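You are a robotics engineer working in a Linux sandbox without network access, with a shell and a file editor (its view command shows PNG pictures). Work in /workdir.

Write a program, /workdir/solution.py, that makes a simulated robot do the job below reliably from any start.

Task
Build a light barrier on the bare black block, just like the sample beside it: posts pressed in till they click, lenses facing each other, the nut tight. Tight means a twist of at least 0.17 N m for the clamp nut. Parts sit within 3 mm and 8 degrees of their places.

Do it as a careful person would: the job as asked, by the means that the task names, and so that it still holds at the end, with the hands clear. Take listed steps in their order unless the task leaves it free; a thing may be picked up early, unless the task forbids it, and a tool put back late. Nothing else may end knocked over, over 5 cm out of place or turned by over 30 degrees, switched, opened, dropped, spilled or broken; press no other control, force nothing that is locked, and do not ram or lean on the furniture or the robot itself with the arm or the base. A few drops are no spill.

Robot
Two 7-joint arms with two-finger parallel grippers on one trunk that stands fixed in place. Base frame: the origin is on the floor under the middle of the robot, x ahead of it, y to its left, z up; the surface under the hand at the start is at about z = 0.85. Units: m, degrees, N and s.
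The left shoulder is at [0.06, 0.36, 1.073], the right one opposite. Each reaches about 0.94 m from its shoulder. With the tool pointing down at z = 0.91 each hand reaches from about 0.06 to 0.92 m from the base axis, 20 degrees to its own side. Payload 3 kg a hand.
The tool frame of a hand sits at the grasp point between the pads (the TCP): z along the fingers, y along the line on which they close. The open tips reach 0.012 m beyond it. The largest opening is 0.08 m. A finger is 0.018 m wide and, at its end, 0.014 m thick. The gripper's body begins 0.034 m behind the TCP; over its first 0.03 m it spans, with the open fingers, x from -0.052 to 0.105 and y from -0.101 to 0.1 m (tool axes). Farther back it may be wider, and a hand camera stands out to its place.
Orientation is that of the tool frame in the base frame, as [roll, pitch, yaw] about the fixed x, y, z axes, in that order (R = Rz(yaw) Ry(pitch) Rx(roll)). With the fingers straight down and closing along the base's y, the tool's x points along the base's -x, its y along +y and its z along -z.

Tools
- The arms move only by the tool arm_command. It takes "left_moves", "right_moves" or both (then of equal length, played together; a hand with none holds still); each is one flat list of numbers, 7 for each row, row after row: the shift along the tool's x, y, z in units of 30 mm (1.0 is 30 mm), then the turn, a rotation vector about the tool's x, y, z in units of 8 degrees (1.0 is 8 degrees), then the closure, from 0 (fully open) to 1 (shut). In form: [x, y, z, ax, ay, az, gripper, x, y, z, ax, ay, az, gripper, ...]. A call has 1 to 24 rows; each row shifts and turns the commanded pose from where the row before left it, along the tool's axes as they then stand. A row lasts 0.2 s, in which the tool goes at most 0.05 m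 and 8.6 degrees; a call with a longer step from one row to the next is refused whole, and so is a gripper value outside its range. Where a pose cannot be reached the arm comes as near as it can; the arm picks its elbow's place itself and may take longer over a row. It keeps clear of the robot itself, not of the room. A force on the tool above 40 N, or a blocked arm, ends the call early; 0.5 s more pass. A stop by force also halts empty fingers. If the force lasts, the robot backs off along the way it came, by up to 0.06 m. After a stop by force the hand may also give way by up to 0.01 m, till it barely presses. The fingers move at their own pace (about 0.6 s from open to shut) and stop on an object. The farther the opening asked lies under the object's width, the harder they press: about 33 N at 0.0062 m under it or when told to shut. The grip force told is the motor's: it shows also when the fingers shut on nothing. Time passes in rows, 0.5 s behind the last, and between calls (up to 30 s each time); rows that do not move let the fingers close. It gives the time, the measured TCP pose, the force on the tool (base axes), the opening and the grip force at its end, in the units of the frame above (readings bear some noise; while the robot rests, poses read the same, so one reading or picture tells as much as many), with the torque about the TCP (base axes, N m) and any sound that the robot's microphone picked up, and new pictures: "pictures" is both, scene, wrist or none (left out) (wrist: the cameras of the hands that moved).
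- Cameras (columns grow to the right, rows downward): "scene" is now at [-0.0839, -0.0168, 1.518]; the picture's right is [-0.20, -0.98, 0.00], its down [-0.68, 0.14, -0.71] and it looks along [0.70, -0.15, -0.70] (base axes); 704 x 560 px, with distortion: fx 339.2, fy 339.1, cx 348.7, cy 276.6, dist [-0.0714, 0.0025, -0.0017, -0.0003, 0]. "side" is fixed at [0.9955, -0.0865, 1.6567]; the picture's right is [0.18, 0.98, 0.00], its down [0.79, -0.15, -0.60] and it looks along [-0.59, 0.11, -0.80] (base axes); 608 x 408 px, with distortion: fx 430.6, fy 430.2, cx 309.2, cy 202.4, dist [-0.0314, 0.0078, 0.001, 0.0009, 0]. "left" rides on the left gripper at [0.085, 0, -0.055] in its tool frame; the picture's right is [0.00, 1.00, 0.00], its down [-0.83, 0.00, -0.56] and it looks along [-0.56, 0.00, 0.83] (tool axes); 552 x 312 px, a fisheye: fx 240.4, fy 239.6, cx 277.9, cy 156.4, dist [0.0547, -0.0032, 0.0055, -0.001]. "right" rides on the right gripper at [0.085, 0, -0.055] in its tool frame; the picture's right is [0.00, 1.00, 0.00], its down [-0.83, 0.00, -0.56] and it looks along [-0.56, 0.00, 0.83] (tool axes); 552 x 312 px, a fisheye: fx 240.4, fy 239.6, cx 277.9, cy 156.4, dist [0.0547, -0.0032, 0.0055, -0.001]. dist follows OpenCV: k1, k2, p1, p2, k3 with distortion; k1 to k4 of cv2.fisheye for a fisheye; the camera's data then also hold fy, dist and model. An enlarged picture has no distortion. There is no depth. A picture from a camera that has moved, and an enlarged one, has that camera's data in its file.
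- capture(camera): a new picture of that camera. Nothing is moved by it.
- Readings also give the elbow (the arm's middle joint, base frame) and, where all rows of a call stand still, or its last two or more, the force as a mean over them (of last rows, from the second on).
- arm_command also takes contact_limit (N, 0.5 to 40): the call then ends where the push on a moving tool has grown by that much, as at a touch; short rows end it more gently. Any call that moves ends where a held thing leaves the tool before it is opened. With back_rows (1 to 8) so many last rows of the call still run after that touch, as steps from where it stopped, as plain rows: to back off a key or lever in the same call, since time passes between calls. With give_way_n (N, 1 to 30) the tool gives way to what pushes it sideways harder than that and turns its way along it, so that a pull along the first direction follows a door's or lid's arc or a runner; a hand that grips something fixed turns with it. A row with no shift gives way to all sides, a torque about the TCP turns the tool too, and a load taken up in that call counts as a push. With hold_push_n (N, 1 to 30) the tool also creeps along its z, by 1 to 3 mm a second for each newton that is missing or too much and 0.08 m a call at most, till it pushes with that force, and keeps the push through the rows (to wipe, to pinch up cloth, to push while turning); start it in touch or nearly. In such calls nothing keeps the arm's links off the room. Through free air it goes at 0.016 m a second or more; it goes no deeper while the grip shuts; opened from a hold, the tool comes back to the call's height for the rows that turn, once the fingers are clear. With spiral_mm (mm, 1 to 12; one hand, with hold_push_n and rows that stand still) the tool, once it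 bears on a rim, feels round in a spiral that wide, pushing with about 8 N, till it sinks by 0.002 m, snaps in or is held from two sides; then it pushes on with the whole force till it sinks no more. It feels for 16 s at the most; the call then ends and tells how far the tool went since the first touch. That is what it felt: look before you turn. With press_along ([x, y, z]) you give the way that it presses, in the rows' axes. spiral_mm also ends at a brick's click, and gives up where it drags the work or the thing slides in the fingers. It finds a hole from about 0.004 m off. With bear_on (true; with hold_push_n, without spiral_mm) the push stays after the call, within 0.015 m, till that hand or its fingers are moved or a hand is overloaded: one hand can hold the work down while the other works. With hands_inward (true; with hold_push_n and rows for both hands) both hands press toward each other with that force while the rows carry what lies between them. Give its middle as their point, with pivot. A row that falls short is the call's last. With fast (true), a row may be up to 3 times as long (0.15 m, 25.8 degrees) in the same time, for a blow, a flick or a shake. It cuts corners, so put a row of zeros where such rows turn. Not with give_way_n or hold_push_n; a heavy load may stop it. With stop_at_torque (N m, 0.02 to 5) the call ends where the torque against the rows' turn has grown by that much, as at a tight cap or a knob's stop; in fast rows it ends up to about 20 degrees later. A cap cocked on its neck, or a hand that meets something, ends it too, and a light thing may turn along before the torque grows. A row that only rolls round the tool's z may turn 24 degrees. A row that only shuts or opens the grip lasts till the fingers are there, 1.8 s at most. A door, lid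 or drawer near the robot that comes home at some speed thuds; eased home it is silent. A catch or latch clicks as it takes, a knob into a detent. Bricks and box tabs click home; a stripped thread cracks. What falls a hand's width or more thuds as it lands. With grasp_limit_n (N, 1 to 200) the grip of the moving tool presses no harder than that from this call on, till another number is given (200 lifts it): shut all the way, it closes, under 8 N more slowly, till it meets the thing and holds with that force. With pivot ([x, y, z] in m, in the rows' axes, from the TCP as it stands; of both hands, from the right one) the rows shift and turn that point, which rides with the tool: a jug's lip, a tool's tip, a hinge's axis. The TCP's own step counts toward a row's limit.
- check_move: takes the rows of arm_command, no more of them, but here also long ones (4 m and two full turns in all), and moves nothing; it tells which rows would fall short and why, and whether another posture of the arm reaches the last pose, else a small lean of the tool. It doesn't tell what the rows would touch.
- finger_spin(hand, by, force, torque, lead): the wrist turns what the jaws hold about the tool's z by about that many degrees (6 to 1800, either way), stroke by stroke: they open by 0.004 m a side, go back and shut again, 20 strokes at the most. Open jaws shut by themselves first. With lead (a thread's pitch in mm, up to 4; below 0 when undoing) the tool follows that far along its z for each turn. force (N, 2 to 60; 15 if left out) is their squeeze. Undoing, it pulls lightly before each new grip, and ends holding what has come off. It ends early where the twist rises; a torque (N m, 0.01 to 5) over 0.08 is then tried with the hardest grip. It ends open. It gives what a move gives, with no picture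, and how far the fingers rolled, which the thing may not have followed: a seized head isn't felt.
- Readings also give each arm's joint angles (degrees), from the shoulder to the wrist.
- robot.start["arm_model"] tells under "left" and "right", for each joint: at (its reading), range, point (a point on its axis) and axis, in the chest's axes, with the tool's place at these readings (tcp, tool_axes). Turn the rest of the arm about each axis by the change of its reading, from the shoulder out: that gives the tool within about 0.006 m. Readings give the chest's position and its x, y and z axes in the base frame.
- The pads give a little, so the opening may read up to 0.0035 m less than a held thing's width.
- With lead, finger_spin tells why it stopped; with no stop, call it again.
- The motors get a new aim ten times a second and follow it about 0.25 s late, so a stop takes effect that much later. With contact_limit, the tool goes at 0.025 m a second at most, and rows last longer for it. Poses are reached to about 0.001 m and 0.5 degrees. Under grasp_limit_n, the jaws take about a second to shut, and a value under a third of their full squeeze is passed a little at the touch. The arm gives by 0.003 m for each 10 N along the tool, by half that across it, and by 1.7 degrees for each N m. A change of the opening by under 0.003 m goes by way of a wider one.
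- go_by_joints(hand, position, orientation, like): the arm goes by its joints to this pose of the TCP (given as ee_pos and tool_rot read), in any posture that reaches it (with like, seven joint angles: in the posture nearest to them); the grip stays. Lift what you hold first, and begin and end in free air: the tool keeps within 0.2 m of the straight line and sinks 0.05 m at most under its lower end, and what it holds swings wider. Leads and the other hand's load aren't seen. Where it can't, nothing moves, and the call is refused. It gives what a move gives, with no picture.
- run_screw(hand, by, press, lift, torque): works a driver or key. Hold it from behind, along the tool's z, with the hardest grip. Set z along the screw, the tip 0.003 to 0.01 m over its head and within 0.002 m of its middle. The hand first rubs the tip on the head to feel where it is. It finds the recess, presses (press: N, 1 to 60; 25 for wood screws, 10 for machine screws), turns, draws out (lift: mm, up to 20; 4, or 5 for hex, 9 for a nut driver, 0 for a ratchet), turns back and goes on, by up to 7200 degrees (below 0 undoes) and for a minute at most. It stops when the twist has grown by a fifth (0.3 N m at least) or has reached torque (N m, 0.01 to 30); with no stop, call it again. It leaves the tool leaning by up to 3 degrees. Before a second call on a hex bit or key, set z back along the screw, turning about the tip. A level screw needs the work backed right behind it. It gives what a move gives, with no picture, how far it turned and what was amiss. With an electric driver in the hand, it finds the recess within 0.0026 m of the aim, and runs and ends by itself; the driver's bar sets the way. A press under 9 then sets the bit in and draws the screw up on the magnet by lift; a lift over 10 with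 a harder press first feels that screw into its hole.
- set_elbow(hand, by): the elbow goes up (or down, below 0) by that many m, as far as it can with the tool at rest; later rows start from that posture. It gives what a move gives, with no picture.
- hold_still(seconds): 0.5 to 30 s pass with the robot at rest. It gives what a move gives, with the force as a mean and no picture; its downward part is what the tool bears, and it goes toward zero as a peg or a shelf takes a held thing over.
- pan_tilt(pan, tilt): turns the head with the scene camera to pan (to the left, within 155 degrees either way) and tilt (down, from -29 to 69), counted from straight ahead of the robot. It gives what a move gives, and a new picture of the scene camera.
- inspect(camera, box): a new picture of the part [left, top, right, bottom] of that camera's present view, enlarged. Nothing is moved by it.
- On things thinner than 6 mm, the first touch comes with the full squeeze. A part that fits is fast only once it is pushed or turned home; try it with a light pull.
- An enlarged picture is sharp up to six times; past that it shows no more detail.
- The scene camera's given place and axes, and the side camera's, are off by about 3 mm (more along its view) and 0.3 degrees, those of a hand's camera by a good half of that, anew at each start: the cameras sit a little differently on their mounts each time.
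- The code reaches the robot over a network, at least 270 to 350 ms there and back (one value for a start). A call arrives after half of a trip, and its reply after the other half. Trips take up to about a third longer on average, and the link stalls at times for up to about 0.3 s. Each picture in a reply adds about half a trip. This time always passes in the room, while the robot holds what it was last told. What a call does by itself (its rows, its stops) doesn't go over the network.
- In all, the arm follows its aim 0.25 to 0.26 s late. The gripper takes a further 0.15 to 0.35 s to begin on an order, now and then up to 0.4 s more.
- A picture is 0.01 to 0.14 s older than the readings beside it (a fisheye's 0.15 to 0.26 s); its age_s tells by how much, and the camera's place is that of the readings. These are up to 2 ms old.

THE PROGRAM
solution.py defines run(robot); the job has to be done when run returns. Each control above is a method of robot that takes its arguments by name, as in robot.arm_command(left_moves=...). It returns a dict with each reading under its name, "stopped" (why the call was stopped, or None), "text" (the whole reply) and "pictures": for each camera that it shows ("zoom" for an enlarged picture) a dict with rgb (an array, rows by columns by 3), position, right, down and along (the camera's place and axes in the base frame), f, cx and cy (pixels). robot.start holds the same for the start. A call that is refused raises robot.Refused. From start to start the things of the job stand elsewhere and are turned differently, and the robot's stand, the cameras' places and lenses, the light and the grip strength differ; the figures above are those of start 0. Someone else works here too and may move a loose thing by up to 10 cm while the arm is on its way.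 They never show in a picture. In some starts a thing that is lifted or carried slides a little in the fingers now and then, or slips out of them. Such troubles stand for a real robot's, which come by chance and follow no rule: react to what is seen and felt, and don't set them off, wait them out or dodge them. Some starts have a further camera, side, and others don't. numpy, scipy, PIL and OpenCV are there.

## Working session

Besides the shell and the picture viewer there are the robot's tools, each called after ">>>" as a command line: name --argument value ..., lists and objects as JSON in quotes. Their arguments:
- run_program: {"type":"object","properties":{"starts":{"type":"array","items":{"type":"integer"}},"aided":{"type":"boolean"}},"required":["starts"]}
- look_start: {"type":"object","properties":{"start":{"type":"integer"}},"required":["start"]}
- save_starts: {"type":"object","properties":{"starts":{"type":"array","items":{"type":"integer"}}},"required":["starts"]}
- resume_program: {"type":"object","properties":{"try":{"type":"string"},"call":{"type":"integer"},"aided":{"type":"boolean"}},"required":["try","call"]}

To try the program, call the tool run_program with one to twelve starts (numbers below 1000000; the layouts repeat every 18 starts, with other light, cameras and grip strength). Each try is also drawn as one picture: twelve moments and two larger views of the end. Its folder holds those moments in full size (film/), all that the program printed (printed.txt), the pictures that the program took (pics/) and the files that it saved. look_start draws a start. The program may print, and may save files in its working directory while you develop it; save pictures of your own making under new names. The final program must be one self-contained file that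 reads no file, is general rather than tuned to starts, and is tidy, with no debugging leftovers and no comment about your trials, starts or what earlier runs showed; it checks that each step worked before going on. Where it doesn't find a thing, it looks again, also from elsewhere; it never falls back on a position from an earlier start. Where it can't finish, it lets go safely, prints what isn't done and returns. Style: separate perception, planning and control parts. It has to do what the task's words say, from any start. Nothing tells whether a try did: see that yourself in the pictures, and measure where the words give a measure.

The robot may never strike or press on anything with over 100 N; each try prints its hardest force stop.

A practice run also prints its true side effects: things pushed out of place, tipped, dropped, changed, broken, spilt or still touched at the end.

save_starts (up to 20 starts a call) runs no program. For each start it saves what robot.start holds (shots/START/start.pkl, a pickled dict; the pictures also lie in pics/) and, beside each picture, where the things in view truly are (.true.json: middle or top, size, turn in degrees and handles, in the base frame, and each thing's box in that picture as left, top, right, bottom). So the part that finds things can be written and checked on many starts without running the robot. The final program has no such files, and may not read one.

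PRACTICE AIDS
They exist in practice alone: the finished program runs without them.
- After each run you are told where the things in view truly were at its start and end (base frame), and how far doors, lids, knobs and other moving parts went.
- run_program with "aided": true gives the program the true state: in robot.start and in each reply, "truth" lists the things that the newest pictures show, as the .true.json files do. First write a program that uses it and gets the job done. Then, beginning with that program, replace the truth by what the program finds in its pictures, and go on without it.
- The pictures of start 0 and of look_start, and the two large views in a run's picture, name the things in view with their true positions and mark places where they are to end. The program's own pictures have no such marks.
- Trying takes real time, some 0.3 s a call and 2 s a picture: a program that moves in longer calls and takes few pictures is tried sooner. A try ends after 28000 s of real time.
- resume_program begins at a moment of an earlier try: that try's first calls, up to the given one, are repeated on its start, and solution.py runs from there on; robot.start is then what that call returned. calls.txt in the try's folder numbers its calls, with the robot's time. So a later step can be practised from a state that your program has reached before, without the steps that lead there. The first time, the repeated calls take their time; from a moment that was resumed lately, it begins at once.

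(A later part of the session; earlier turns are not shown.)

```bash
cd /workdir; for s in 4 15 8 142 3; do echo "== $s"; sed -n '/plan_step sender/,$p' runs/034_start$s/log.txt | grep -E "press|heard|secure|TROUBLE|contact_limit" | grep -v "press (3" | sed 's/stopped in row.*\[/[/; s/the commanded pose.*\[/[/' | cut -c1-150; done; echo == 11; sed -n '/plan_step post/,$p' runs/034_start11/log.txt | sed 's/stopped in row [0-9]* (.* hand)//; s/the commanded pose.*\[/[/' | cut -c1-170 | head -120
```

```text
== 4
 225.8 #127 press (10,) snap False z 80.1
 235.5 #130     {'hold_push_n': 3, 'spiral_mm': 2} ['heard: pop']
 250.3 #140     {'hold_push_n': 6}  ['heard: snap']
 250.3 #140 press (6,) snap True z 0.0
 253.8 #142 secure_post done
 327.9 #180 press (10,) snap False z 87.4
 330.7 #181 press (6, 2) snap False z 80.0
== 15
 250.9 #121     {'contact_limit': 8} []
 289.1 #145 press (10,) snap False z 79.9
 379.2 #187 press (10,) snap False z 79.5
 464.7 #226 press (10,) snap False z 86.8
 467.6 #227 press (6, 2) snap False z 79.9
 529.9 #257 press (10,) snap False z 80.0
== 8
 242.4 #131 press (10,) snap False z 80.3
 360.6 #180 press (10,) snap False z 81.2
== 142
 203.3 #114 press (10,) snap False z 82.1
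 208.5 #115 press (6, 2) snap False z 80.1
 219.1 #118     {'hold_push_n': 3, 'spiral_mm': 2} ['heard: pop']
 228.4 #124     {'grasp_limit_n': 200}  ['heard: snap']
 229.9 #125     {'contact_limit': 8} []
 232.7 #127 secure_post done
 282.7 #157 press (10,) snap False z 79.9
 294.0 #163     {}  ['heard: pop']
 296.0 #164     {'hold_push_n': 3, 'spiral_mm': 4} ['heard: snap']
 308.9 #168     {'hold_push_n': 3, 'spiral_mm': 6} ['heard: pop']
 325.8 #177     {'contact_limit': 8} ['heard: snap']
 328.9 #179 secure_post done
== 3
 210.9 #114 press (10,) snap False z 80.0
 324.4 #163 press (10,) snap False z 81.8
== 11
 103.7 #49 plan_step post right cost 1.5 lean 0 tilt 0 at [ 0.  0. 34.] 
 107.9 #52 fit_holder 0.73 n122 err [0.3 0.6 0. ] 0.2
 111.9 #54 fit_holder 0.64 n102 err [0.5 0.6 0. ] 0.2
 117.1 #58 pick done
 121.4 #61 fit_block [ 0.3 -0.3 -0.   0.3  0.  -0. ] 0.99 n120 err [0.3 0.5 0. ] 0.4
 121.4 #61 examine_load w15.9 true-off [-0.3 -0.6 -0.5] -0.9
 123.7 #62 examine_load w15.9 true-off [  0.6   0.2 -16.2] -0.9
 129.6 #65     {'hold_push_n': 6, 'spiral_mm': 2} : it sank and bears again, or is held from two sides; ['heard: snap']
 129.6 #65 press (6, 2) snap True z 28.3
 132.4 #67 insert done
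 132.4 #67 mount done
 137.3 #70 search_holder [637.5 -80.4] 130 0.86
 137.3 #70 fit_holder 0.78 n138 err [-0.1  1.   0. ] -0.2
 137.3 #70 plan_step post right cost 1.3 lean 0 tilt 0 at [ 0.  0. 36.] 
 139.9 #73 fit_holder 0.72 n128 err [-0.3  0.9  0. ] -0.3
 143.9 #75 fit_holder 0.23 n41 err [-4.  -2.5  0. ] 0.0
 143.9 #75 TROUBLE recheck the post holder is not where it was
 143.9 #75 PRINT Trying again: the post holder is not where it was.
 148.6 #78 search_holder [637.7 -80.1] 130 0.85
 148.6 #78 fit_holder 0.75 n134 err [0. 1. 0.] -0.2
 148.6 #78 plan_step post right cost 1.6 lean 0 tilt 0 at [ 0.   0.  37.5] 
 152.3 #81 fit_holder 0.64 n107 err [-0.6  0.9  0. ] -0.2
 156.2 #83 fit_holder 0.53 n65 err [-0.6  0.7  0. ] -0.1
 161.3 #87 pick done
 168.2 #90 fit_block [-0.3 -0.2  0.   0.  -0.  -0. ] 0.95 n147 err [0.7 0.4 0. ] 0.4
 168.2 #90 examine_load w15.7 true-off [-0.5  0.4 -0.7] 0.1
 170.5 #91 examine_load w15.7 true-off [  1.3  -0.1 -15.8] 0.1
 174.7 #92     {'hold_push_n': 6, 'spiral_mm': 2} : it sank and bears again, or is held from two sides; ['heard: snap']
 174.7 #92 press (6, 2) snap True z 28.1
 177.9 #94 insert done
 177.9 #94 mount done
 187.1 #99 locate_part red n2 0.93 tilt 179
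 196.1 #102 locate_part red n3 0.94 tilt 179
 196.1 #102 examine_part red face 0 tilt 0 err [0.6 0.1 0. ] 0.3
 196.1 #102 plan_step sender head right cost 5.6 lean 15 tilt 15 at [-4.   0.  24.9] 
 203.4 #105 fit_part red [-0.  -0.   0.  -0.4 -0.  -0. ] 1.00 err [0.6 0.1 0. ] -0.0
 206.1 #107 fit_part red [ 0.2  0.4  0.   0.2 -0.   0. ] 1.00 err [0.8 0.5 0. ] 0.1
 210.1 #110 pick done
 215.7 #113 fit_block [-0.1 -0.1  0.   0.4 -0.  -0. ] 0.93 n143 err [0.9 0.4 0. ] 0.8
 215.7 #114 fit_held red [ 0.7 -0.4 -0.3 -0.  -0.5  0.1] 0.92 err [-0.6  0.2 -0.1] -1.2
 215.7 #114 examine_load w15.4 true-off [-1.3  0.3 -0.3] -1.2
 218.5 #116 fit_held red [ 0.6 -0.4 -0.4 -0.  -0.6  0.1] 0.92 err [0.1 1.  0.3] -0.6
 218.5 #116 examine_load w15.4 true-off [-0.6  1.  -0. ] -0.6
 227.2 #122 press (10,) snap False z 87.4
 232.0 #123     {'hold_push_n': 6, 'spiral_mm': 2} : it sank and bears again, or is held from two sides; []
 232.0 #123 press (6, 2) snap False z 80.1
 232.0 #124 fit_held red [ 0.8 -0.2 -0.3 -0.  -0.5  0.1] 0.93 err [-0.3  0.6  0.2] -0.5 tilt 1
 232.0 #124 examine_load w15.4 true-off [-1.   0.9  0. ] -0.5 tilt 1
 240.5 #126     {'hold_push_n': 3, 'spiral_mm': 2} : it sank and bears again, or is held from two sides; []
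 240.5 #126 press (3, 2) snap False z 80.1
 249.8 #128     {'hold_push_n': 3, 'spiral_mm': 3} : it sank and bears again, or is held from two sides; []
 249.8 #128 press (3, 3) snap False z 80.4
 255.9 #130     {'hold_push_n': 3, 'spiral_mm': 4} : it sank and bears again, or is held from two sides; []
 255.9 #130 press (3, 4) snap False z 80.4
 264.7 #132     {'hold_push_n': 3, 'spiral_mm': 4} : it sank and bears again, or is held from two sides; []
 264.7 #132 press (3, 4) snap False z 80.4
 274.8 #134     {'hold_push_n': 3, 'spiral_mm': 6} : it sank and bears again, or is held from two sides; []
 274.8 #134 press (3, 6) snap False z 80.8
 284.1 #136     {'hold_push_n': 3, 'spiral_mm': 6} : it sank and bears again, or is held from two sides; []
 284.1 #136 press (3, 6) snap False z 81.0
 287.0 #138 insert done
 295.9 #143 locate_part red n2 0.86 tilt 0
 295.9 #143 examine_part red face 0 tilt 0 err [0.3 0.2 0.2] 0.2
 295.9 #143 plan_step sender head right cost 3.3 lean -0 tilt 0 at [ 0.  0. 26.] 
 302.0 #146 fit_part red [ 0.1  0.  -0.   0.2 -0.   0. ] 1.00 err [0.4 0.2 0.2] 0.5
 304.6 #148 fit_part red [-0.3  0.   0.   0.  -0.   0. ] 1.00 err [0.1 0.2 0.2] 0.5
 307.6 #150 pick done
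 310.7 #153 fit_block [-0.7  2.2  0.  -2.1 -0.  -0. ] 0.97 n105 err [0.  0.3 0. ] -0.2
 310.7 #154 fit_held red [ 2.6 -0.3 -0.4 -0.   5.7  0.1] 0.78 err [0.7 0.7 0.4] -0.3
 310.7 #154 examine_load w15.0 true-off [0.7 0.7 0.4] -0.3
 313.6 #156 fit_held red [ 0.1 -0.4 -0.6 -0.1  1.7  0.2] 0.78 err [0.4 0.  1.5] -0.2 tilt 10
 313.6 #156 examine_load w15.0 true-off [-0.2 -0.   0.9] -0.3 tilt 10
 322.3 #162 press (10,) snap False z 82.7
 329.0 #163     {'hold_push_n': 6, 'spiral_mm': 2} : it sank and bears again, or is held from two sides; []
 329.0 #163 press (6, 2) snap False z 81.5
 329.0 #164 fit_held red [ 0.6  0.  -0.3 -0.   2.8 -0. ] 0.77 err [ 0.3 -0.3  0.8] -0.1 tilt 9
 329.0 #164 examine_load w15.0 true-off [ 0.3 -0.3  0.8] -0.1 tilt 9
 331.8 #165     {'contact_limit': 8}  ['heard: pop']
 333.0 #167 fit_block [-0.5  1.3  0.  -1.2  0.  -0. ] 0.99 n102 err [ 0.5 -0.   0. ] 0.6
 333.0 #168 fit_held red [-0.2  0.1 -0.1  0.   1.  -0. ] 0.73 err [1.2 0.  1.6] 0.1 tilt 6
 333.0 #168 examine_load w15.0 true-off [1.2 0.1 1.6] 0.1 tilt 6
 335.9 #170 fit_held red [-0.3  0.  -0.2  0.   1.  -0. ] 0.73 err [ 1.1 -0.3  0.6] 0.6 tilt 6
 335.9 #170 examine_load w15.0 true-off [ 1.1 -0.3  0.4] 0.6 tilt 6
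 344.5 #176 press (10,) snap False z 50.7
 344.5 #177 fit_held red [-0.3 -0.1  0.2 -0.   0.7  0. ] 0.75 err [ 1.  -0.3  1.5] 0.6 tilt 6
 344.5 #177 examine_load w15.0 true-off [ 1.  -0.5  1.7] 0.6 tilt 6
 348.8 #180 fit_block [ 0.5  0.1  0.   0.  -0.  -0. ] 1.00 n103 err [0.1 0.2 0. ] 0.6
 348.8 #181 fit_held red [-0.7  0.2 -0.1  0.   0.6 -0.1] 0.77 err [ 0.6 -0.3  1. ] 0.5 tilt 6
 348.8 #181 examine_load w15.0 true-off [ 1.2 -0.5  0.9] 0.6 tilt 6
 351.7 #183 fit_held red [-0.4  0.1  0.2  0.   0.6 -0.1] 0.73 err [ 0.4 -0.   1.7] 0.5 tilt 6
 351.7 #183 examine_load w15.0 true-off [ 0.7 -0.1  1.9] 0.6 tilt 6
 356.2 #185 press (10,) snap False z 50.7
 356.2 #186 fit_held red [-0.2  0.1  0.2  0.   1.  -0. ] 0.73 err [ 0.5 -0.1  1.5] -0.4 tilt 6
 356.2 #186 examine_load w15.0 true-off [0.5 0.  1.7] -0.4 tilt 6
 360.1 #189 fit_block [ 0.2 -0.4  0.  -0.  -0.  -0. ] 1.00 n102 err [0.3 0.7 0. ] 0.6
 360.1 #190 fit_held red [-0.5  0.2 -0.8  0.   1.  -0.1] 0.75 err [0.4 0.2 1. ] -0.5 tilt 6
 360.1 #190 examine_load w15.0 true-off [0.8 0.1 0.3] -0.4 tilt 6
 363.0 #192 fit_held red [-0.3 -0.1  0.4 -0.   0.5  0.1] 0.77 err [0.6 0.1 1.3] 0.1 tilt 6
 363.0 #192 examine_load w15.0 true-off [ 0.6 -0.1  1.7] 0.1 tilt 6
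 368.6 #195 press (10,) snap False z 50.8
 368.6 #196 fit_held red [-0.1 -0.1  0.3 -0.   0.8  0. ] 0.73 err [1.3 0.3 1.4] 0.3 tilt 6
 368.6 #196 examine_load w15.0 true-off [1.1 0.3 1.8] 0.2 tilt 6
 371.2 #197 TROUBLE insert the sender head does not go into its seat
 371.2 #197 PRINT Trying again: the sender head does not go into its seat.
 375.2 #199 fit_held red [-0.6  0.1  0.2  0.   0.8 -0.1] 0.73 err [ 0.1 -0.4  1.3] -0.1 tilt 6
 375.2 #199 examine_load w15.0 true-off [ 0.3 -0.6  1.6] -0.0 tilt 6
 377.8 #200     {'contact_limit': 8} : the force on the tool changed by as much as was asked; []
 380.7 #202 set_down done
 382.7 #204 fit_block [-0.3  0.4  0.  -0.  -0.  -0. ] 0.99 n131 err [0.2 0.1 0. ] 0.6
 395.5 #213 TROUBLE secure_post a post does not click in again
 395.5 #213 PRINT Trying again: a post does not click in again.
 397.1 #215 fit_block [-0.3 -0.2 -0.   0.   0.  -0. ] 0.99 n132 err [0.6 0.1 0. ] 0.6
 410.1 #224 TROUBLE secure_post a post does not click in again
 410.1 #224 PRINT Trying again: a post does not click in again.
 411.6 #226 fit_block [-0. -0.  0. -0. -0. -0.] 0.98 n131 err [0.6 0.1 0. ] 0.6
 424.5 #235 TROUBLE secure_post a post does not click in again
 424.5 #235 PRINT Trying again: a post does not click in again.
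 425.9 #237 fit_block [ 0.3  0.1  0.  -0.   0.  -0. ] 0.99 n134 err [0.4 0.2 0. ] 0.6
 439.6 #246 TROUBLE secure_post a post does not click in again
 439.6 #246 PRINT Trying again: a post does not click in again.
```

View /workdir/runs/034_start11/film.png

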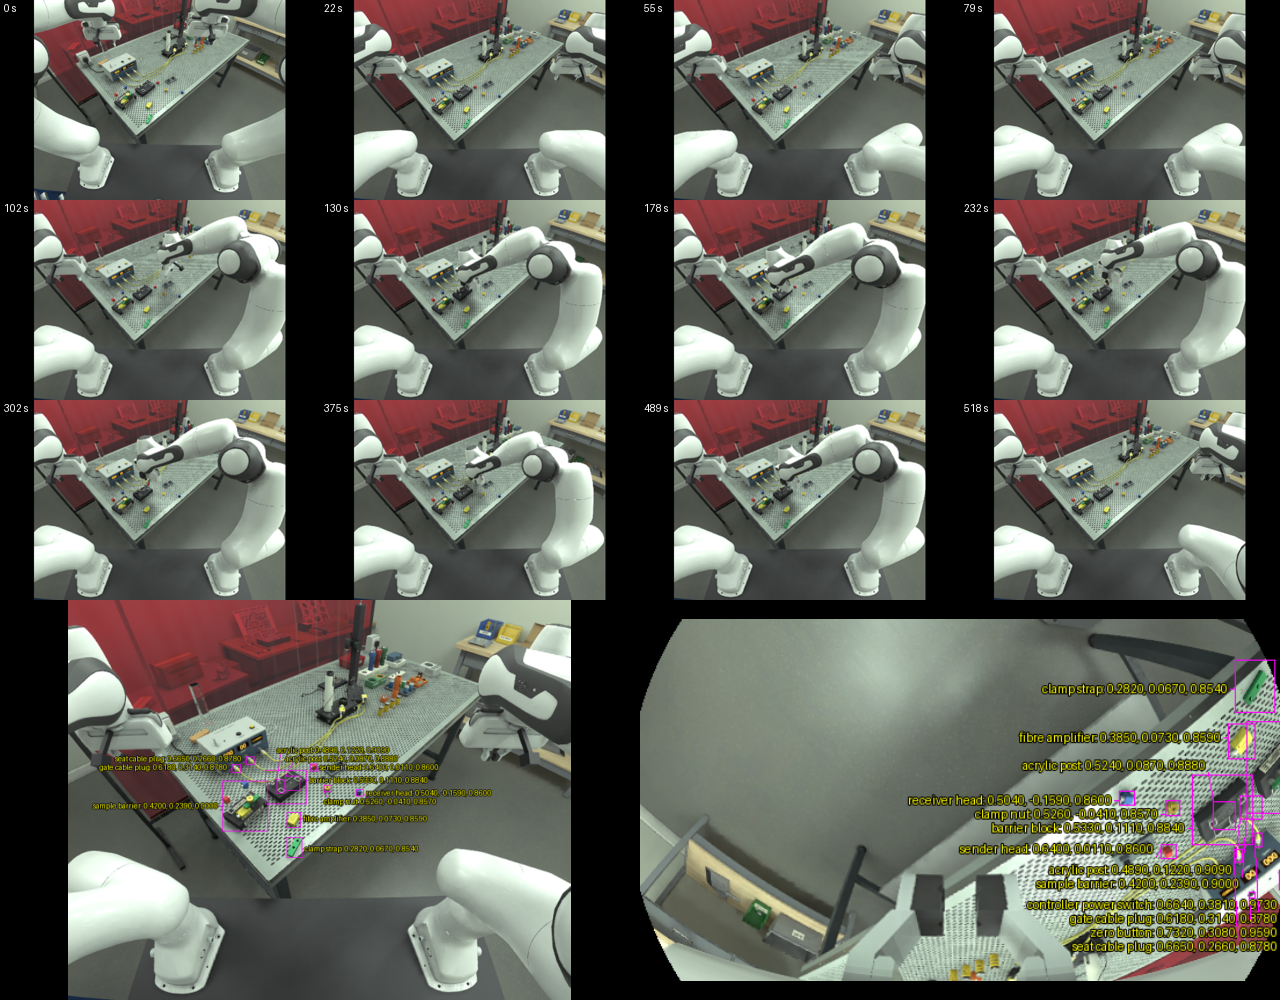

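```bash
cd /workdir; grep -n "^def \|^class \|^[A-Z_]* = " src/b_see.py | sed -n 1,90p; sed -n '/^def fit_edges/,/^def fit_block/p' src/b_see.py | head -120; sed -n '/^def fit_part/,/^def orient_part/p' src/b_see.py
```

```text
9:COLOURS = {
18:def table_colour(rgb):
30:class Picture:
97:class Camera:
141:def sample(layer, pixels):
145:def disc(diameter):
151:def along_polygon(corners, spacing, shortest=0.0):
164:def silhouette(corners, spacing=1.5):
174:def rectangle(x, y, z, length, width):
178:def joined(outlines):
182:def block_outline(_seen):
188:def plate_outline(_seen):
194:def holder_outline(seen):
203:def find_edges(picture, colour, points, directions, span):
226:class Fit:
233:def fit_outline(pictures, colour, outline, seen_as, leeway, spans, hints=None):
276:def fit_pose(pictures, colour, outline, guess, pivot, leeway, spans):
289:def fit_block(pictures, guess, spans=(4, 2.5, 1.2, 0.7)):
293:def fit_holder(picture, guess):
298:def fit_part(pictures, part, guess, leeway=SLIDING, spans=(2.5, 1.2, 0.7)):
304:def fit_held(picture, part, tool, guess):
312:def fit_camera_mount(pictures, blocks):
328:def search_pattern(picture, groups, area, avoid):
357:def area_scale(picture, area):
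361:def top_points(part, seat):
366:def search_block(picture, area, avoid=(), mounted=()):
386:def locate_block(picture, area, avoid, mounted):
397:def search_sample(picture, area, avoid=()):
401:def read_heads(picture, sample_pose):
411:def read_sample(picture, rough):
429:def search_holder(picture, area, avoid=()):
442:def table_spots(picture, mask, step):
449:def find_bare_table(picture, movable):
461:def find_controller(picture):
476:def find_cables(picture, known):
484:COMPASS = ring(0, 0, 0, 1, 24)[:, :2]
485:RANDOM = np.random.default_rng(0)
488:def on_block(point, block, inset=0):
492:def level_at(picture, pixel, blocks):
498:def match_blob(picture, part, extents, level):
513:class Sighting:
519:def find_part(picture, part, near, reach, blocks, taken, ruled_out):
548:def climb(score, poses, shift, turn, hops=(), brood=40):
563:def pixels_for(picture, poses, points):
569:def triangulate(sightings, part):
579:def locate_part(sightings, part):
601:def mark_evidence(picture, part, pose, radius):
615:def support_evidence(part, pose):
621:def turn_by_marks(pictures, part, poses):
630:def orient_part(pictures, part, pose):
639:POST_MAY_SHOW = 45          # the least score that is worth a closer look
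640:POST_SHOWS = 100            # the least score, from near by, of a post that is really there
641:POST_EDGES = np.concatenate([edges_of(column(0, 0, 26, 11.6, 15.6, -26)), edges_of(column(0, 0, 35, 7.6, 7.6, 26))])
642:POST_HOPS = [frame(yaw=90), frame(roll=180), frame(yaw=90, roll=180), *(frame(z=z) for z in (-18, -9, 9, 18)),
646:def hide_other_lines(picture, near, solids, slabs):
655:def faint_lines(picture):
669:def edge_score(pictures, lines, near, blur, edges, spacing):
696:def locate_post(pictures, near, reach, count=40000):
def fit_part(pictures, part, guess, leeway=SLIDING, spans=(2.5, 1.2, 0.7)):
    if part is NUT:     # its outline does not tell its turn
        leeway = (*leeway[:3], 0.01, *leeway[4:])
    return fit_pose(pictures, part.colour, silhouette(part.coloured), guess, frame(*part.middle(guess)), leeway, spans)


def fit_held(picture, part, tool, guess):
    """Fits the pose of a part in the fingers, where it can only slide and swing."""
    outline = silhouette(part.coloured)
    fits = [fit_pose([picture], part.colour, outline, tool @ frame(pitch=swing) @ inv(tool) @ guess,
                     tool, BETWEEN_PADS, (5, 3, 1.5, 0.7)) for swing in (0, -15, 15, -30, 30)]
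    return max(fits, key=lambda fit: fit.share + 0.08 * (fit is fits[0]))


def fit_camera_mount(pictures, blocks):
    """How a hand's camera really sits, from views of the block and the pose that each alone gives it.

    The fit's pose is the correction, in the camera's frame.
    """
    def seen_as(values, picture):
        return inv(picture.camera @ frame(*values[:6])) @ blocks[0] @ frame(*values[6:8], yaw=values[8])

    fit = fit_outline(pictures, 'light', block_outline, seen_as,
                      (1.5, 1.5, 1.5, 0.15, 0.15, 0.15, 8, 8, 3), (8, 2, 1, 0.7), blocks)
    fit.pose = frame(*fit.values[:6])
    return fit


# ---- Searching the table for the block, the sample and the holder -----------------------

def search_pattern(picture, groups, area, avoid):
    """The pose on the table, within `area`, at which the picture fits a pattern best, and its score.

    Each group is (layer, points): the layer should be 1 at these points of the thing. The score
    is the geometric mean over the groups. Poses near the points in `avoid` are left out.
    """
    step, border = 3.0, 30
    xs, ys = (np.arange(low - border * step, high + border * step, step) for low, high in area)
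    plane = np.stack([*np.meshgrid(xs, ys, indexing='ij'), np.zeros((len(xs), len(ys)))], -1)
    flattened = []
    for layer, points in groups:
        pixels = picture.project(plane + [0, 0, TABLE + points[:, 2].mean()])
        flattened.append(sample(layer, pixels) * picture.shows(pixels, 0))
    inner = plane[border:-border, border:-border]
    allowed = np.ones(inner.shape[:2], np.float32)
    for point in avoid:
        allowed *= norm(inner[..., :2] - point[:2], axis=-1) > 55
    best = (-1.0, None)
    for yaw in range(0, 360, 5):
        score = allowed.copy()
        for flat, (_, points) in zip(flattened, groups):
            cells = np.round(carry(frame(yaw=yaw), points)[:, :2] / step).astype(int) + border
            score *= sum(flat[i:i + len(inner), j:j + inner.shape[1]] for i, j in cells) / len(cells) + 0.02
        cell = np.unravel_index(score.argmax(), score.shape)
        if score[cell] > best[0]:
            best = (score[cell], frame(*inner[cell][:2], TABLE, yaw))
    return best[1], best[0] ** (1 / len(groups))


def area_scale(picture, area):
    return picture.scale([*np.mean(area, 1), TABLE])


def top_points(part, seat):
    x, y, z = part.corners.max(0)
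    return carry(seat, grid(np.linspace(-0.6 * x, 0.6 * x, 4), (-y / 2, y / 2), [z]))


def search_block(picture, area, avoid=(), mounted=()):
    """Looks for a black block with white rims that bears the `mounted` (part, seat) pairs."""
    scale = area_scale(picture, area)
    light = picture.tone('light')
    ground = cv2.morphologyEx(light, cv2.MORPH_OPEN, disc(6 * scale))
    ridges = cv2.dilate(np.clip((light - ground) / 0.25, 0, 1), disc(3 * scale))
    black = np.clip((0.62 - cv2.blur(light, disc(3 * scale).shape)) / 0.15, 0, 1)
    bare = np.concatenate([grid(np.linspace(-59, 59, 9), [0, 37], [28]), grid([-59, 59], [-34, -18, 18], [28]),
                           grid([] if mounted else [-20, 0, 20], [20], [28]).reshape(-1, 3),
                           grid([] if mounted else [-30, -10], [-18], [28]).reshape(-1, 3)])
    groups = [(black, bare)] * 2
    for x, y, z, length, width in RIMS[1:] if mounted else RIMS:
        groups.append((ridges, along_polygon(rectangle(x, y, z, length - 2, width - 2), 5.5)[0]))
    for part, seat in mounted:
        if part is not POST:
            colour = picture.mask('red') | picture.mask('blue') if part in HEADS else picture.mask(part.colour)
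            groups.append((cv2.dilate(colour, disc(3 * scale)), top_points(part, seat)))
    return search_pattern(picture, groups, area, avoid)


def locate_block(picture, area, avoid, mounted):
    """Searches for the block and fits it. The fit's score allows for a camera that is not yet calibrated."""
    rough, _ = search_block(picture, area, avoid, mounted)
    fits = []
    for guess in (rough, rough @ frame(y=2 * SOCKETS[0][1], yaw=180)):  # its sockets look the same from both sides
        pose = fit_block([picture], guess).pose
        free = fit_pose([picture], 'light', block_outline, pose, pose, ANY_WAY, (2.5, 1.2, 0.7))
        fits.append(replace(free, pose=pose))
    return max(fits, key=lambda fit: fit.matched)


def search_sample(picture, area, avoid=()):
    return search_block(picture, area, avoid, DESIGN)


def read_heads(picture, sample_pose):
    """Which head the sample bears on each post, or None if that does not show."""
    heads = []
    for seat in HEAD_SEATS:
        shares = {head: picture.mean(picture.mask(head.colour), top_points(head, sample_pose @ seat)) or 0
                  for head in HEADS}
        heads += [head for head, share in shares.items() if share > 0.4]
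    return heads if len(heads) == len(set(heads)) == 2 else None


def read_sample(picture, rough):
    """The sample's exact pose and its (part, seat) pairs in the order of building, or None."""
    heads = read_heads(picture, rough)
    if heads is None:
        return None
    fits = [fit_part([picture], head, rough @ seat, spans=(5, 2.5, 1.2, 0.7)) for head, seat in zip(heads, HEAD_SEATS)]
    first, second = (fit.pose[:2, 3] for fit in fits)
    yaw = np.degrees(np.arctan2(*(second - first)[::-1]))
    pose = frame(*(first + second) / 2, TABLE, yaw) @ frame(y=-SOCKETS[0][1])
    picture.hidden = picture.cover([carry(pose @ STRAP_SEAT, STRAP.hull)])
    amplifier = fit_part([picture], AMPLIFIER, pose @ AMPLIFIER_SEAT, (1, 1, 0.01, 1, 0.01, 0.01)).pose
    facing = turn_by_marks([picture], AMPLIFIER, [amplifier, amplifier @ frame(yaw=180)])
    if facing is None or min(fit.share for fit in fits) < 0.4 or abs(norm(second - first) - 80) > 3:
        return None
    seat = AMPLIFIER_SEAT if facing is amplifier else AMPLIFIER_SEAT @ frame(yaw=180)
    return pose, ((AMPLIFIER, seat), *DESIGN[1:-2], *zip(heads, HEAD_SEATS))


def search_holder(picture, area, avoid=()):
    """Looks for a slate-grey plate of the holder's size."""
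    tint = cv2.blur(picture.tone('blue'), disc(3 * area_scale(picture, area)).shape)
    slate = np.clip((tint - 0.01) / 0.05, 0, 1) * (picture.hsv[..., 1] < 0.27) * (picture.tone('light') < 0.95)
    other = 1 - np.clip((tint - 0.01) / 0.05, 0, 1)
    groups = [(slate, grid([-41, -3, 3, 41], [-9, 0, 9], [8]))]
    for side in (-1, 1):
        groups += [(slate, grid(np.linspace(-42, 42, 9), [19 * side], [8])),
                   (other, grid(np.linspace(-40, 40, 9), [27 * side], [8])),
                   (other, grid([50 * side], np.linspace(-18, 18, 5), [8]))]
    return search_pattern(picture, groups, area, avoid)


def table_spots(picture, mask, step):
    """The points of a grid on the table that a mask covers in the picture."""
    spots = grid(*(np.arange(low - 100, high + 100, step) for low, high in WORK_AREA), [TABLE])
    pixels = picture.project(spots)
    return spots[(sample(mask, pixels) > 0.5) & picture.shows(pixels)]


def find_bare_table(picture, movable):
    """Points with only perforated table round them, once the `movable` bodies are gone."""
    scale = area_scale(picture, WORK_AREA)
    light = picture.tone('light')
    web = cv2.morphologyEx(light, cv2.MORPH_CLOSE, disc(9 * scale))
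    perforated = cv2.blur(web - light, disc(16 * scale).shape) > 0.04 * web
    bare = np.float32(perforated & (web > 0.55) & (picture.mask('yellow') == 0) | picture.cover(movable, 12 * scale))
    spots = table_spots(picture, bare, 12)
    surroundings = np.concatenate([ring(0, 0, 0, radius) for radius in (8, 17, 26, 35)])
    return spots[sample(bare, picture.project(spots[:, None] + surroundings)).mean(1) > 0.97]


def find_controller(picture):
    """Points that fill the controller, which stands behind its steel-blue panel."""
    scale = area_scale(picture, WORK_AREA)
    hue, saturation, value = picture.hsv.transpose(2, 0, 1)
    panel = np.uint8((np.abs(hue - 205) < 25) & (saturation > 0.22) & (value > 0.2))
    panel *= picture.cover([grid(*WORK_AREA, (TABLE, TABLE + 130))], 40 * scale)
    panel = cv2.morphologyEx(cv2.morphologyEx(panel, cv2.MORPH_OPEN, disc(2)), cv2.MORPH_CLOSE, disc(24 * scale))
    contour = max(cv2.findContours(panel, cv2.RETR_EXTERNAL, cv2.CHAIN_APPROX_SIMPLE)[0], key=cv2.contourArea,
                  default=np.zeros((1, 1, 2), np.int32))
    covered = np.zeros_like(panel)
    if cv2.contourArea(contour) > (50 * scale) ** 2:
        cv2.fillConvexPoly(covered, cv2.convexHull(contour), 1)
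    return np.concatenate([table_spots(picture, covered, 12) + [0, 0, height] for height in range(10, 135, 15)])


def find_cables(picture, known):
    """Points on the yellow cables. The `known` bodies are none."""
    free = 1 - picture.cover(known, 6 * area_scale(picture, WORK_AREA))
    return table_spots(picture, picture.mask('yellow') * free, 4) + [0, 0, 6]


# ---- Finding the coloured parts, however they lie ------------------------------------------

COMPASS = ring(0, 0, 0, 1, 24)[:, :2]
RANDOM = np.random.default_rng(0)


def on_block(point, block, inset=0):
    return np.all(np.abs(carry(inv(block), point)[:2]) < BLOCK[1, :2] - inset)


def level_at(picture, pixel, blocks):
    """The height of what a pixel shows: the top of one of the blocks, or else the table."""
    point = picture.on_level(pixel, TABLE + BLOCK[1, 2])
    return point[2] if any(on_block(point, block) for block in blocks) else TABLE


def match_blob(picture, part, extents, level):
    """The upright pose, on this level, whose outline reaches as far each way as a blob, and the misfit."""
    height = level + part.centre[2]
    place = picture.on_level(2 * COMPASS.T @ extents / len(COMPASS), height)
    best = (None, np.inf)
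    for yaw in np.arange(0, part.period, 3.0):
        gaps = extents - (picture.project(carry(frame(*place[:2], level, yaw), part.corners)) @ COMPASS.T).max(0)
        shift = 2 * COMPASS.T @ gaps / len(COMPASS)
        misfit = np.sqrt(np.mean((gaps - COMPASS @ shift) ** 2)) / picture.scale(place)
        if misfit < best[1]:
            best = (frame(*picture.on_level(picture.project(place) + shift, height)[:2], level, yaw), misfit)
    return best


@dataclass
class Sighting:
    picture: Picture
    extents: np.ndarray     # how far the part's blob reaches each way of the compass
    pose: np.ndarray        # where the part would stand if it stood upright


def find_part(picture, part, near, reach, blocks, taken, ruled_out):
    """A sighting of a part within `reach` of the point `near`, or None.

    It may lie as high as `near` or on one of the `blocks`, but not within the convex bodies in
    `taken`, nor by the points in `ruled_out`.
    """
    scale = picture.scale(near)
    mask = cv2.morphologyEx(picture.mask(part.colour), cv2.MORPH_CLOSE, disc(1.5 * scale))
    mask *= 1 - picture.cover(taken, 1 + 1.5 * scale)
    if part in (AMPLIFIER, NUT):    # the cables are yellow too, but thin
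        mask *= cv2.dilate(cv2.morphologyEx(mask, cv2.MORPH_OPEN, disc(7 * scale)), disc(4 * scale))
    longest, thinnest = 2 * norm(part.corners - part.centre, axis=1).max(), np.ptp(part.corners, axis=0).min()
    best = (None, 5.0)
    for contour in cv2.findContours(mask, cv2.RETR_EXTERNAL, cv2.CHAIN_APPROX_NONE)[0]:
        blob = contour[:, 0]
        if len(blob) < 30 * scale or not picture.shows(blob, 0).all():
            continue
        extents = (blob @ COMPASS.T).max(0) + 0.3
        for level in {level_at(picture, blob.mean(0), blocks), max(near[2] - part.centre[2], TABLE)}:
            pose, misfit = match_blob(picture, part, extents, level)
            widths = (extents + np.roll(extents, len(COMPASS) // 2)) / picture.scale(part.middle(pose))
            distance = norm(pose[:2, 3] - near[:2])
            if (0.6 * longest < widths.max() < 1.35 * longest and widths.min() > 0.7 * thinnest and distance < reach
                    and norm(ruled_out[:, :2] - pose[:2, 3], axis=1).min(initial=99) > 35
                    and misfit + distance / 250 < best[1]):
                best = (Sighting(picture, extents, pose), misfit + distance / 250)
    return best[0]


def climb(score, poses, shift, turn, hops=(), brood=40):
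    """Tries random small moves, and the given hops, on each pose and keeps the best.

    Returns the poses and their scores, the best first.
    """
    sizes = RANDOM.uniform(0.1, 1, (len(poses) * brood, 1))
    shifts, turns = sizes * RANDOM.normal(size=(2, len(sizes), 3))
    moves = frames(shifts * shift, Rotation.from_rotvec(turns * turn, degrees=True)).reshape(-1, brood, 4, 4)
    moves[:, :len(hops) + 1] = [np.eye(4), *hops]
    trials = poses[:, None] @ moves
    scores = score(trials.reshape(-1, 4, 4)).reshape(-1, brood)
    order = np.argsort(-scores.max(1))
    return trials[order, scores.argmax(1)[order]], scores.max(1)[order]


def pixels_for(picture, poses, points):
    """The pixels of a thing's points, for each of many poses of it."""
    seen = (inv(picture.camera) @ poses).astype(np.float32)
    return picture.pixels(np.float32(points) @ seen[:, :3, :3].transpose(0, 2, 1) + seen[:, None, :3, 3])


def triangulate(sightings, part):
    """The point where the lines of sight to a part's blobs meet."""
    system, wanted = 1e-3 * np.eye(3), 1e-3 * part.middle(sightings[-1].pose)
    for sighting in sightings:
        ray = part.middle(sighting.pose) - sighting.picture.eye
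        across = np.eye(3) - np.outer(ray, ray) / (ray @ ray)
        system, wanted = system + across, wanted + across @ sighting.picture.eye
    return np.linalg.solve(system, wanted)


def locate_part(sightings, part):
    """Fits a part, but for the symmetry of its outline, to two or more sightings."""
    pictures = [sighting.picture for sighting in sightings]
    middle = triangulate(sightings, part)

    def score(poses):
        total = 0
        for sighting in sightings:
            extents = (pixels_for(sighting.picture, poses, part.coloured - part.centre) @ COMPASS.T).max(1)
            gaps = (sighting.extents - extents) / sighting.picture.scale(middle)
            total = total - (np.log1p(gaps ** 2) * np.where(gaps > 0, 1, 0.5)).mean(1)
        return total

    flat = [frame(*middle, yaw) @ face for face in FACES for yaw in range(0, 180, 6)]
    poses = np.concatenate([flat, frames([middle] * 1500, Rotation.from_quat(RANDOM.normal(size=(1500, 4))))])
    poses, _ = climb(score, poses, 1.5, 0, brood=8)
    for count, shift, turn in ((120, 1.5, 5), (60, 1.5, 8), (30, 1, 6), (30, 1, 4)) + ((10, 0.5, 3),) * 4:
        poses, _ = climb(score, poses[:count], shift, turn)
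    fits = [fit_part(pictures, part, pose @ frame(*-part.centre), ANY_WAY) for pose in poses[:3]]
    return max(fits, key=lambda fit: fit.share)


def mark_evidence(picture, part, pose, radius):
    """1 where a round mark shows at this pose, -1 where the face is bare there, 0 where it is out of sight."""
    sight = carry(inv(pose), picture.eye)
    spot = np.concatenate([ring(0, 0, 0, share * radius, 12) for share in (0.3, 0.6)])
    inside, outside = (picture.project(carry(pose, points)) for points in (spot, ring(0, 0, 0, radius + 1.5)))
    coloured = picture.mask(part.colour)
    face = outside[sample(coloured, outside) > 0.9]
    if len(face) < 5 or sample(picture.hidden, inside).any():
        return 0.0
    light = picture.tone('light')
    odd = (sample(coloured, inside) < 0.5) | (np.abs(sample(light, inside) / np.median(sample(light, face)) - 1) > 0.17)
    return float(np.clip((odd.mean() - 0.45) / 0.3, -1, 1) * np.clip((sight[2] / norm(sight) - 0.15) / 0.15, 0, 1))


def support_evidence(part, pose):
    """Speaks for a pose that rests on the table or at the level of the block, and against one under the table."""
    height = carry(pose, part.hull)[:, 2].min() - TABLE
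    return -2 if height < -2.5 else int(min(abs(height), abs(height - BLOCK[1, 2])) < 2)


def turn_by_marks(pictures, part, poses):
    """Of several poses with the same outline, the one that the part's marks show, or None."""
    evidence = [support_evidence(part, pose) + sum(mark_evidence(picture, part, pose @ mark, radius)
                                                   for picture in pictures for mark, radius in part.marks)
                for pose in poses]
    second, best = np.argsort(evidence)[-2:]
    return poses[best] if evidence[best] - evidence[second] > 0.9 else None


def orient_part(pictures, part, pose):
```

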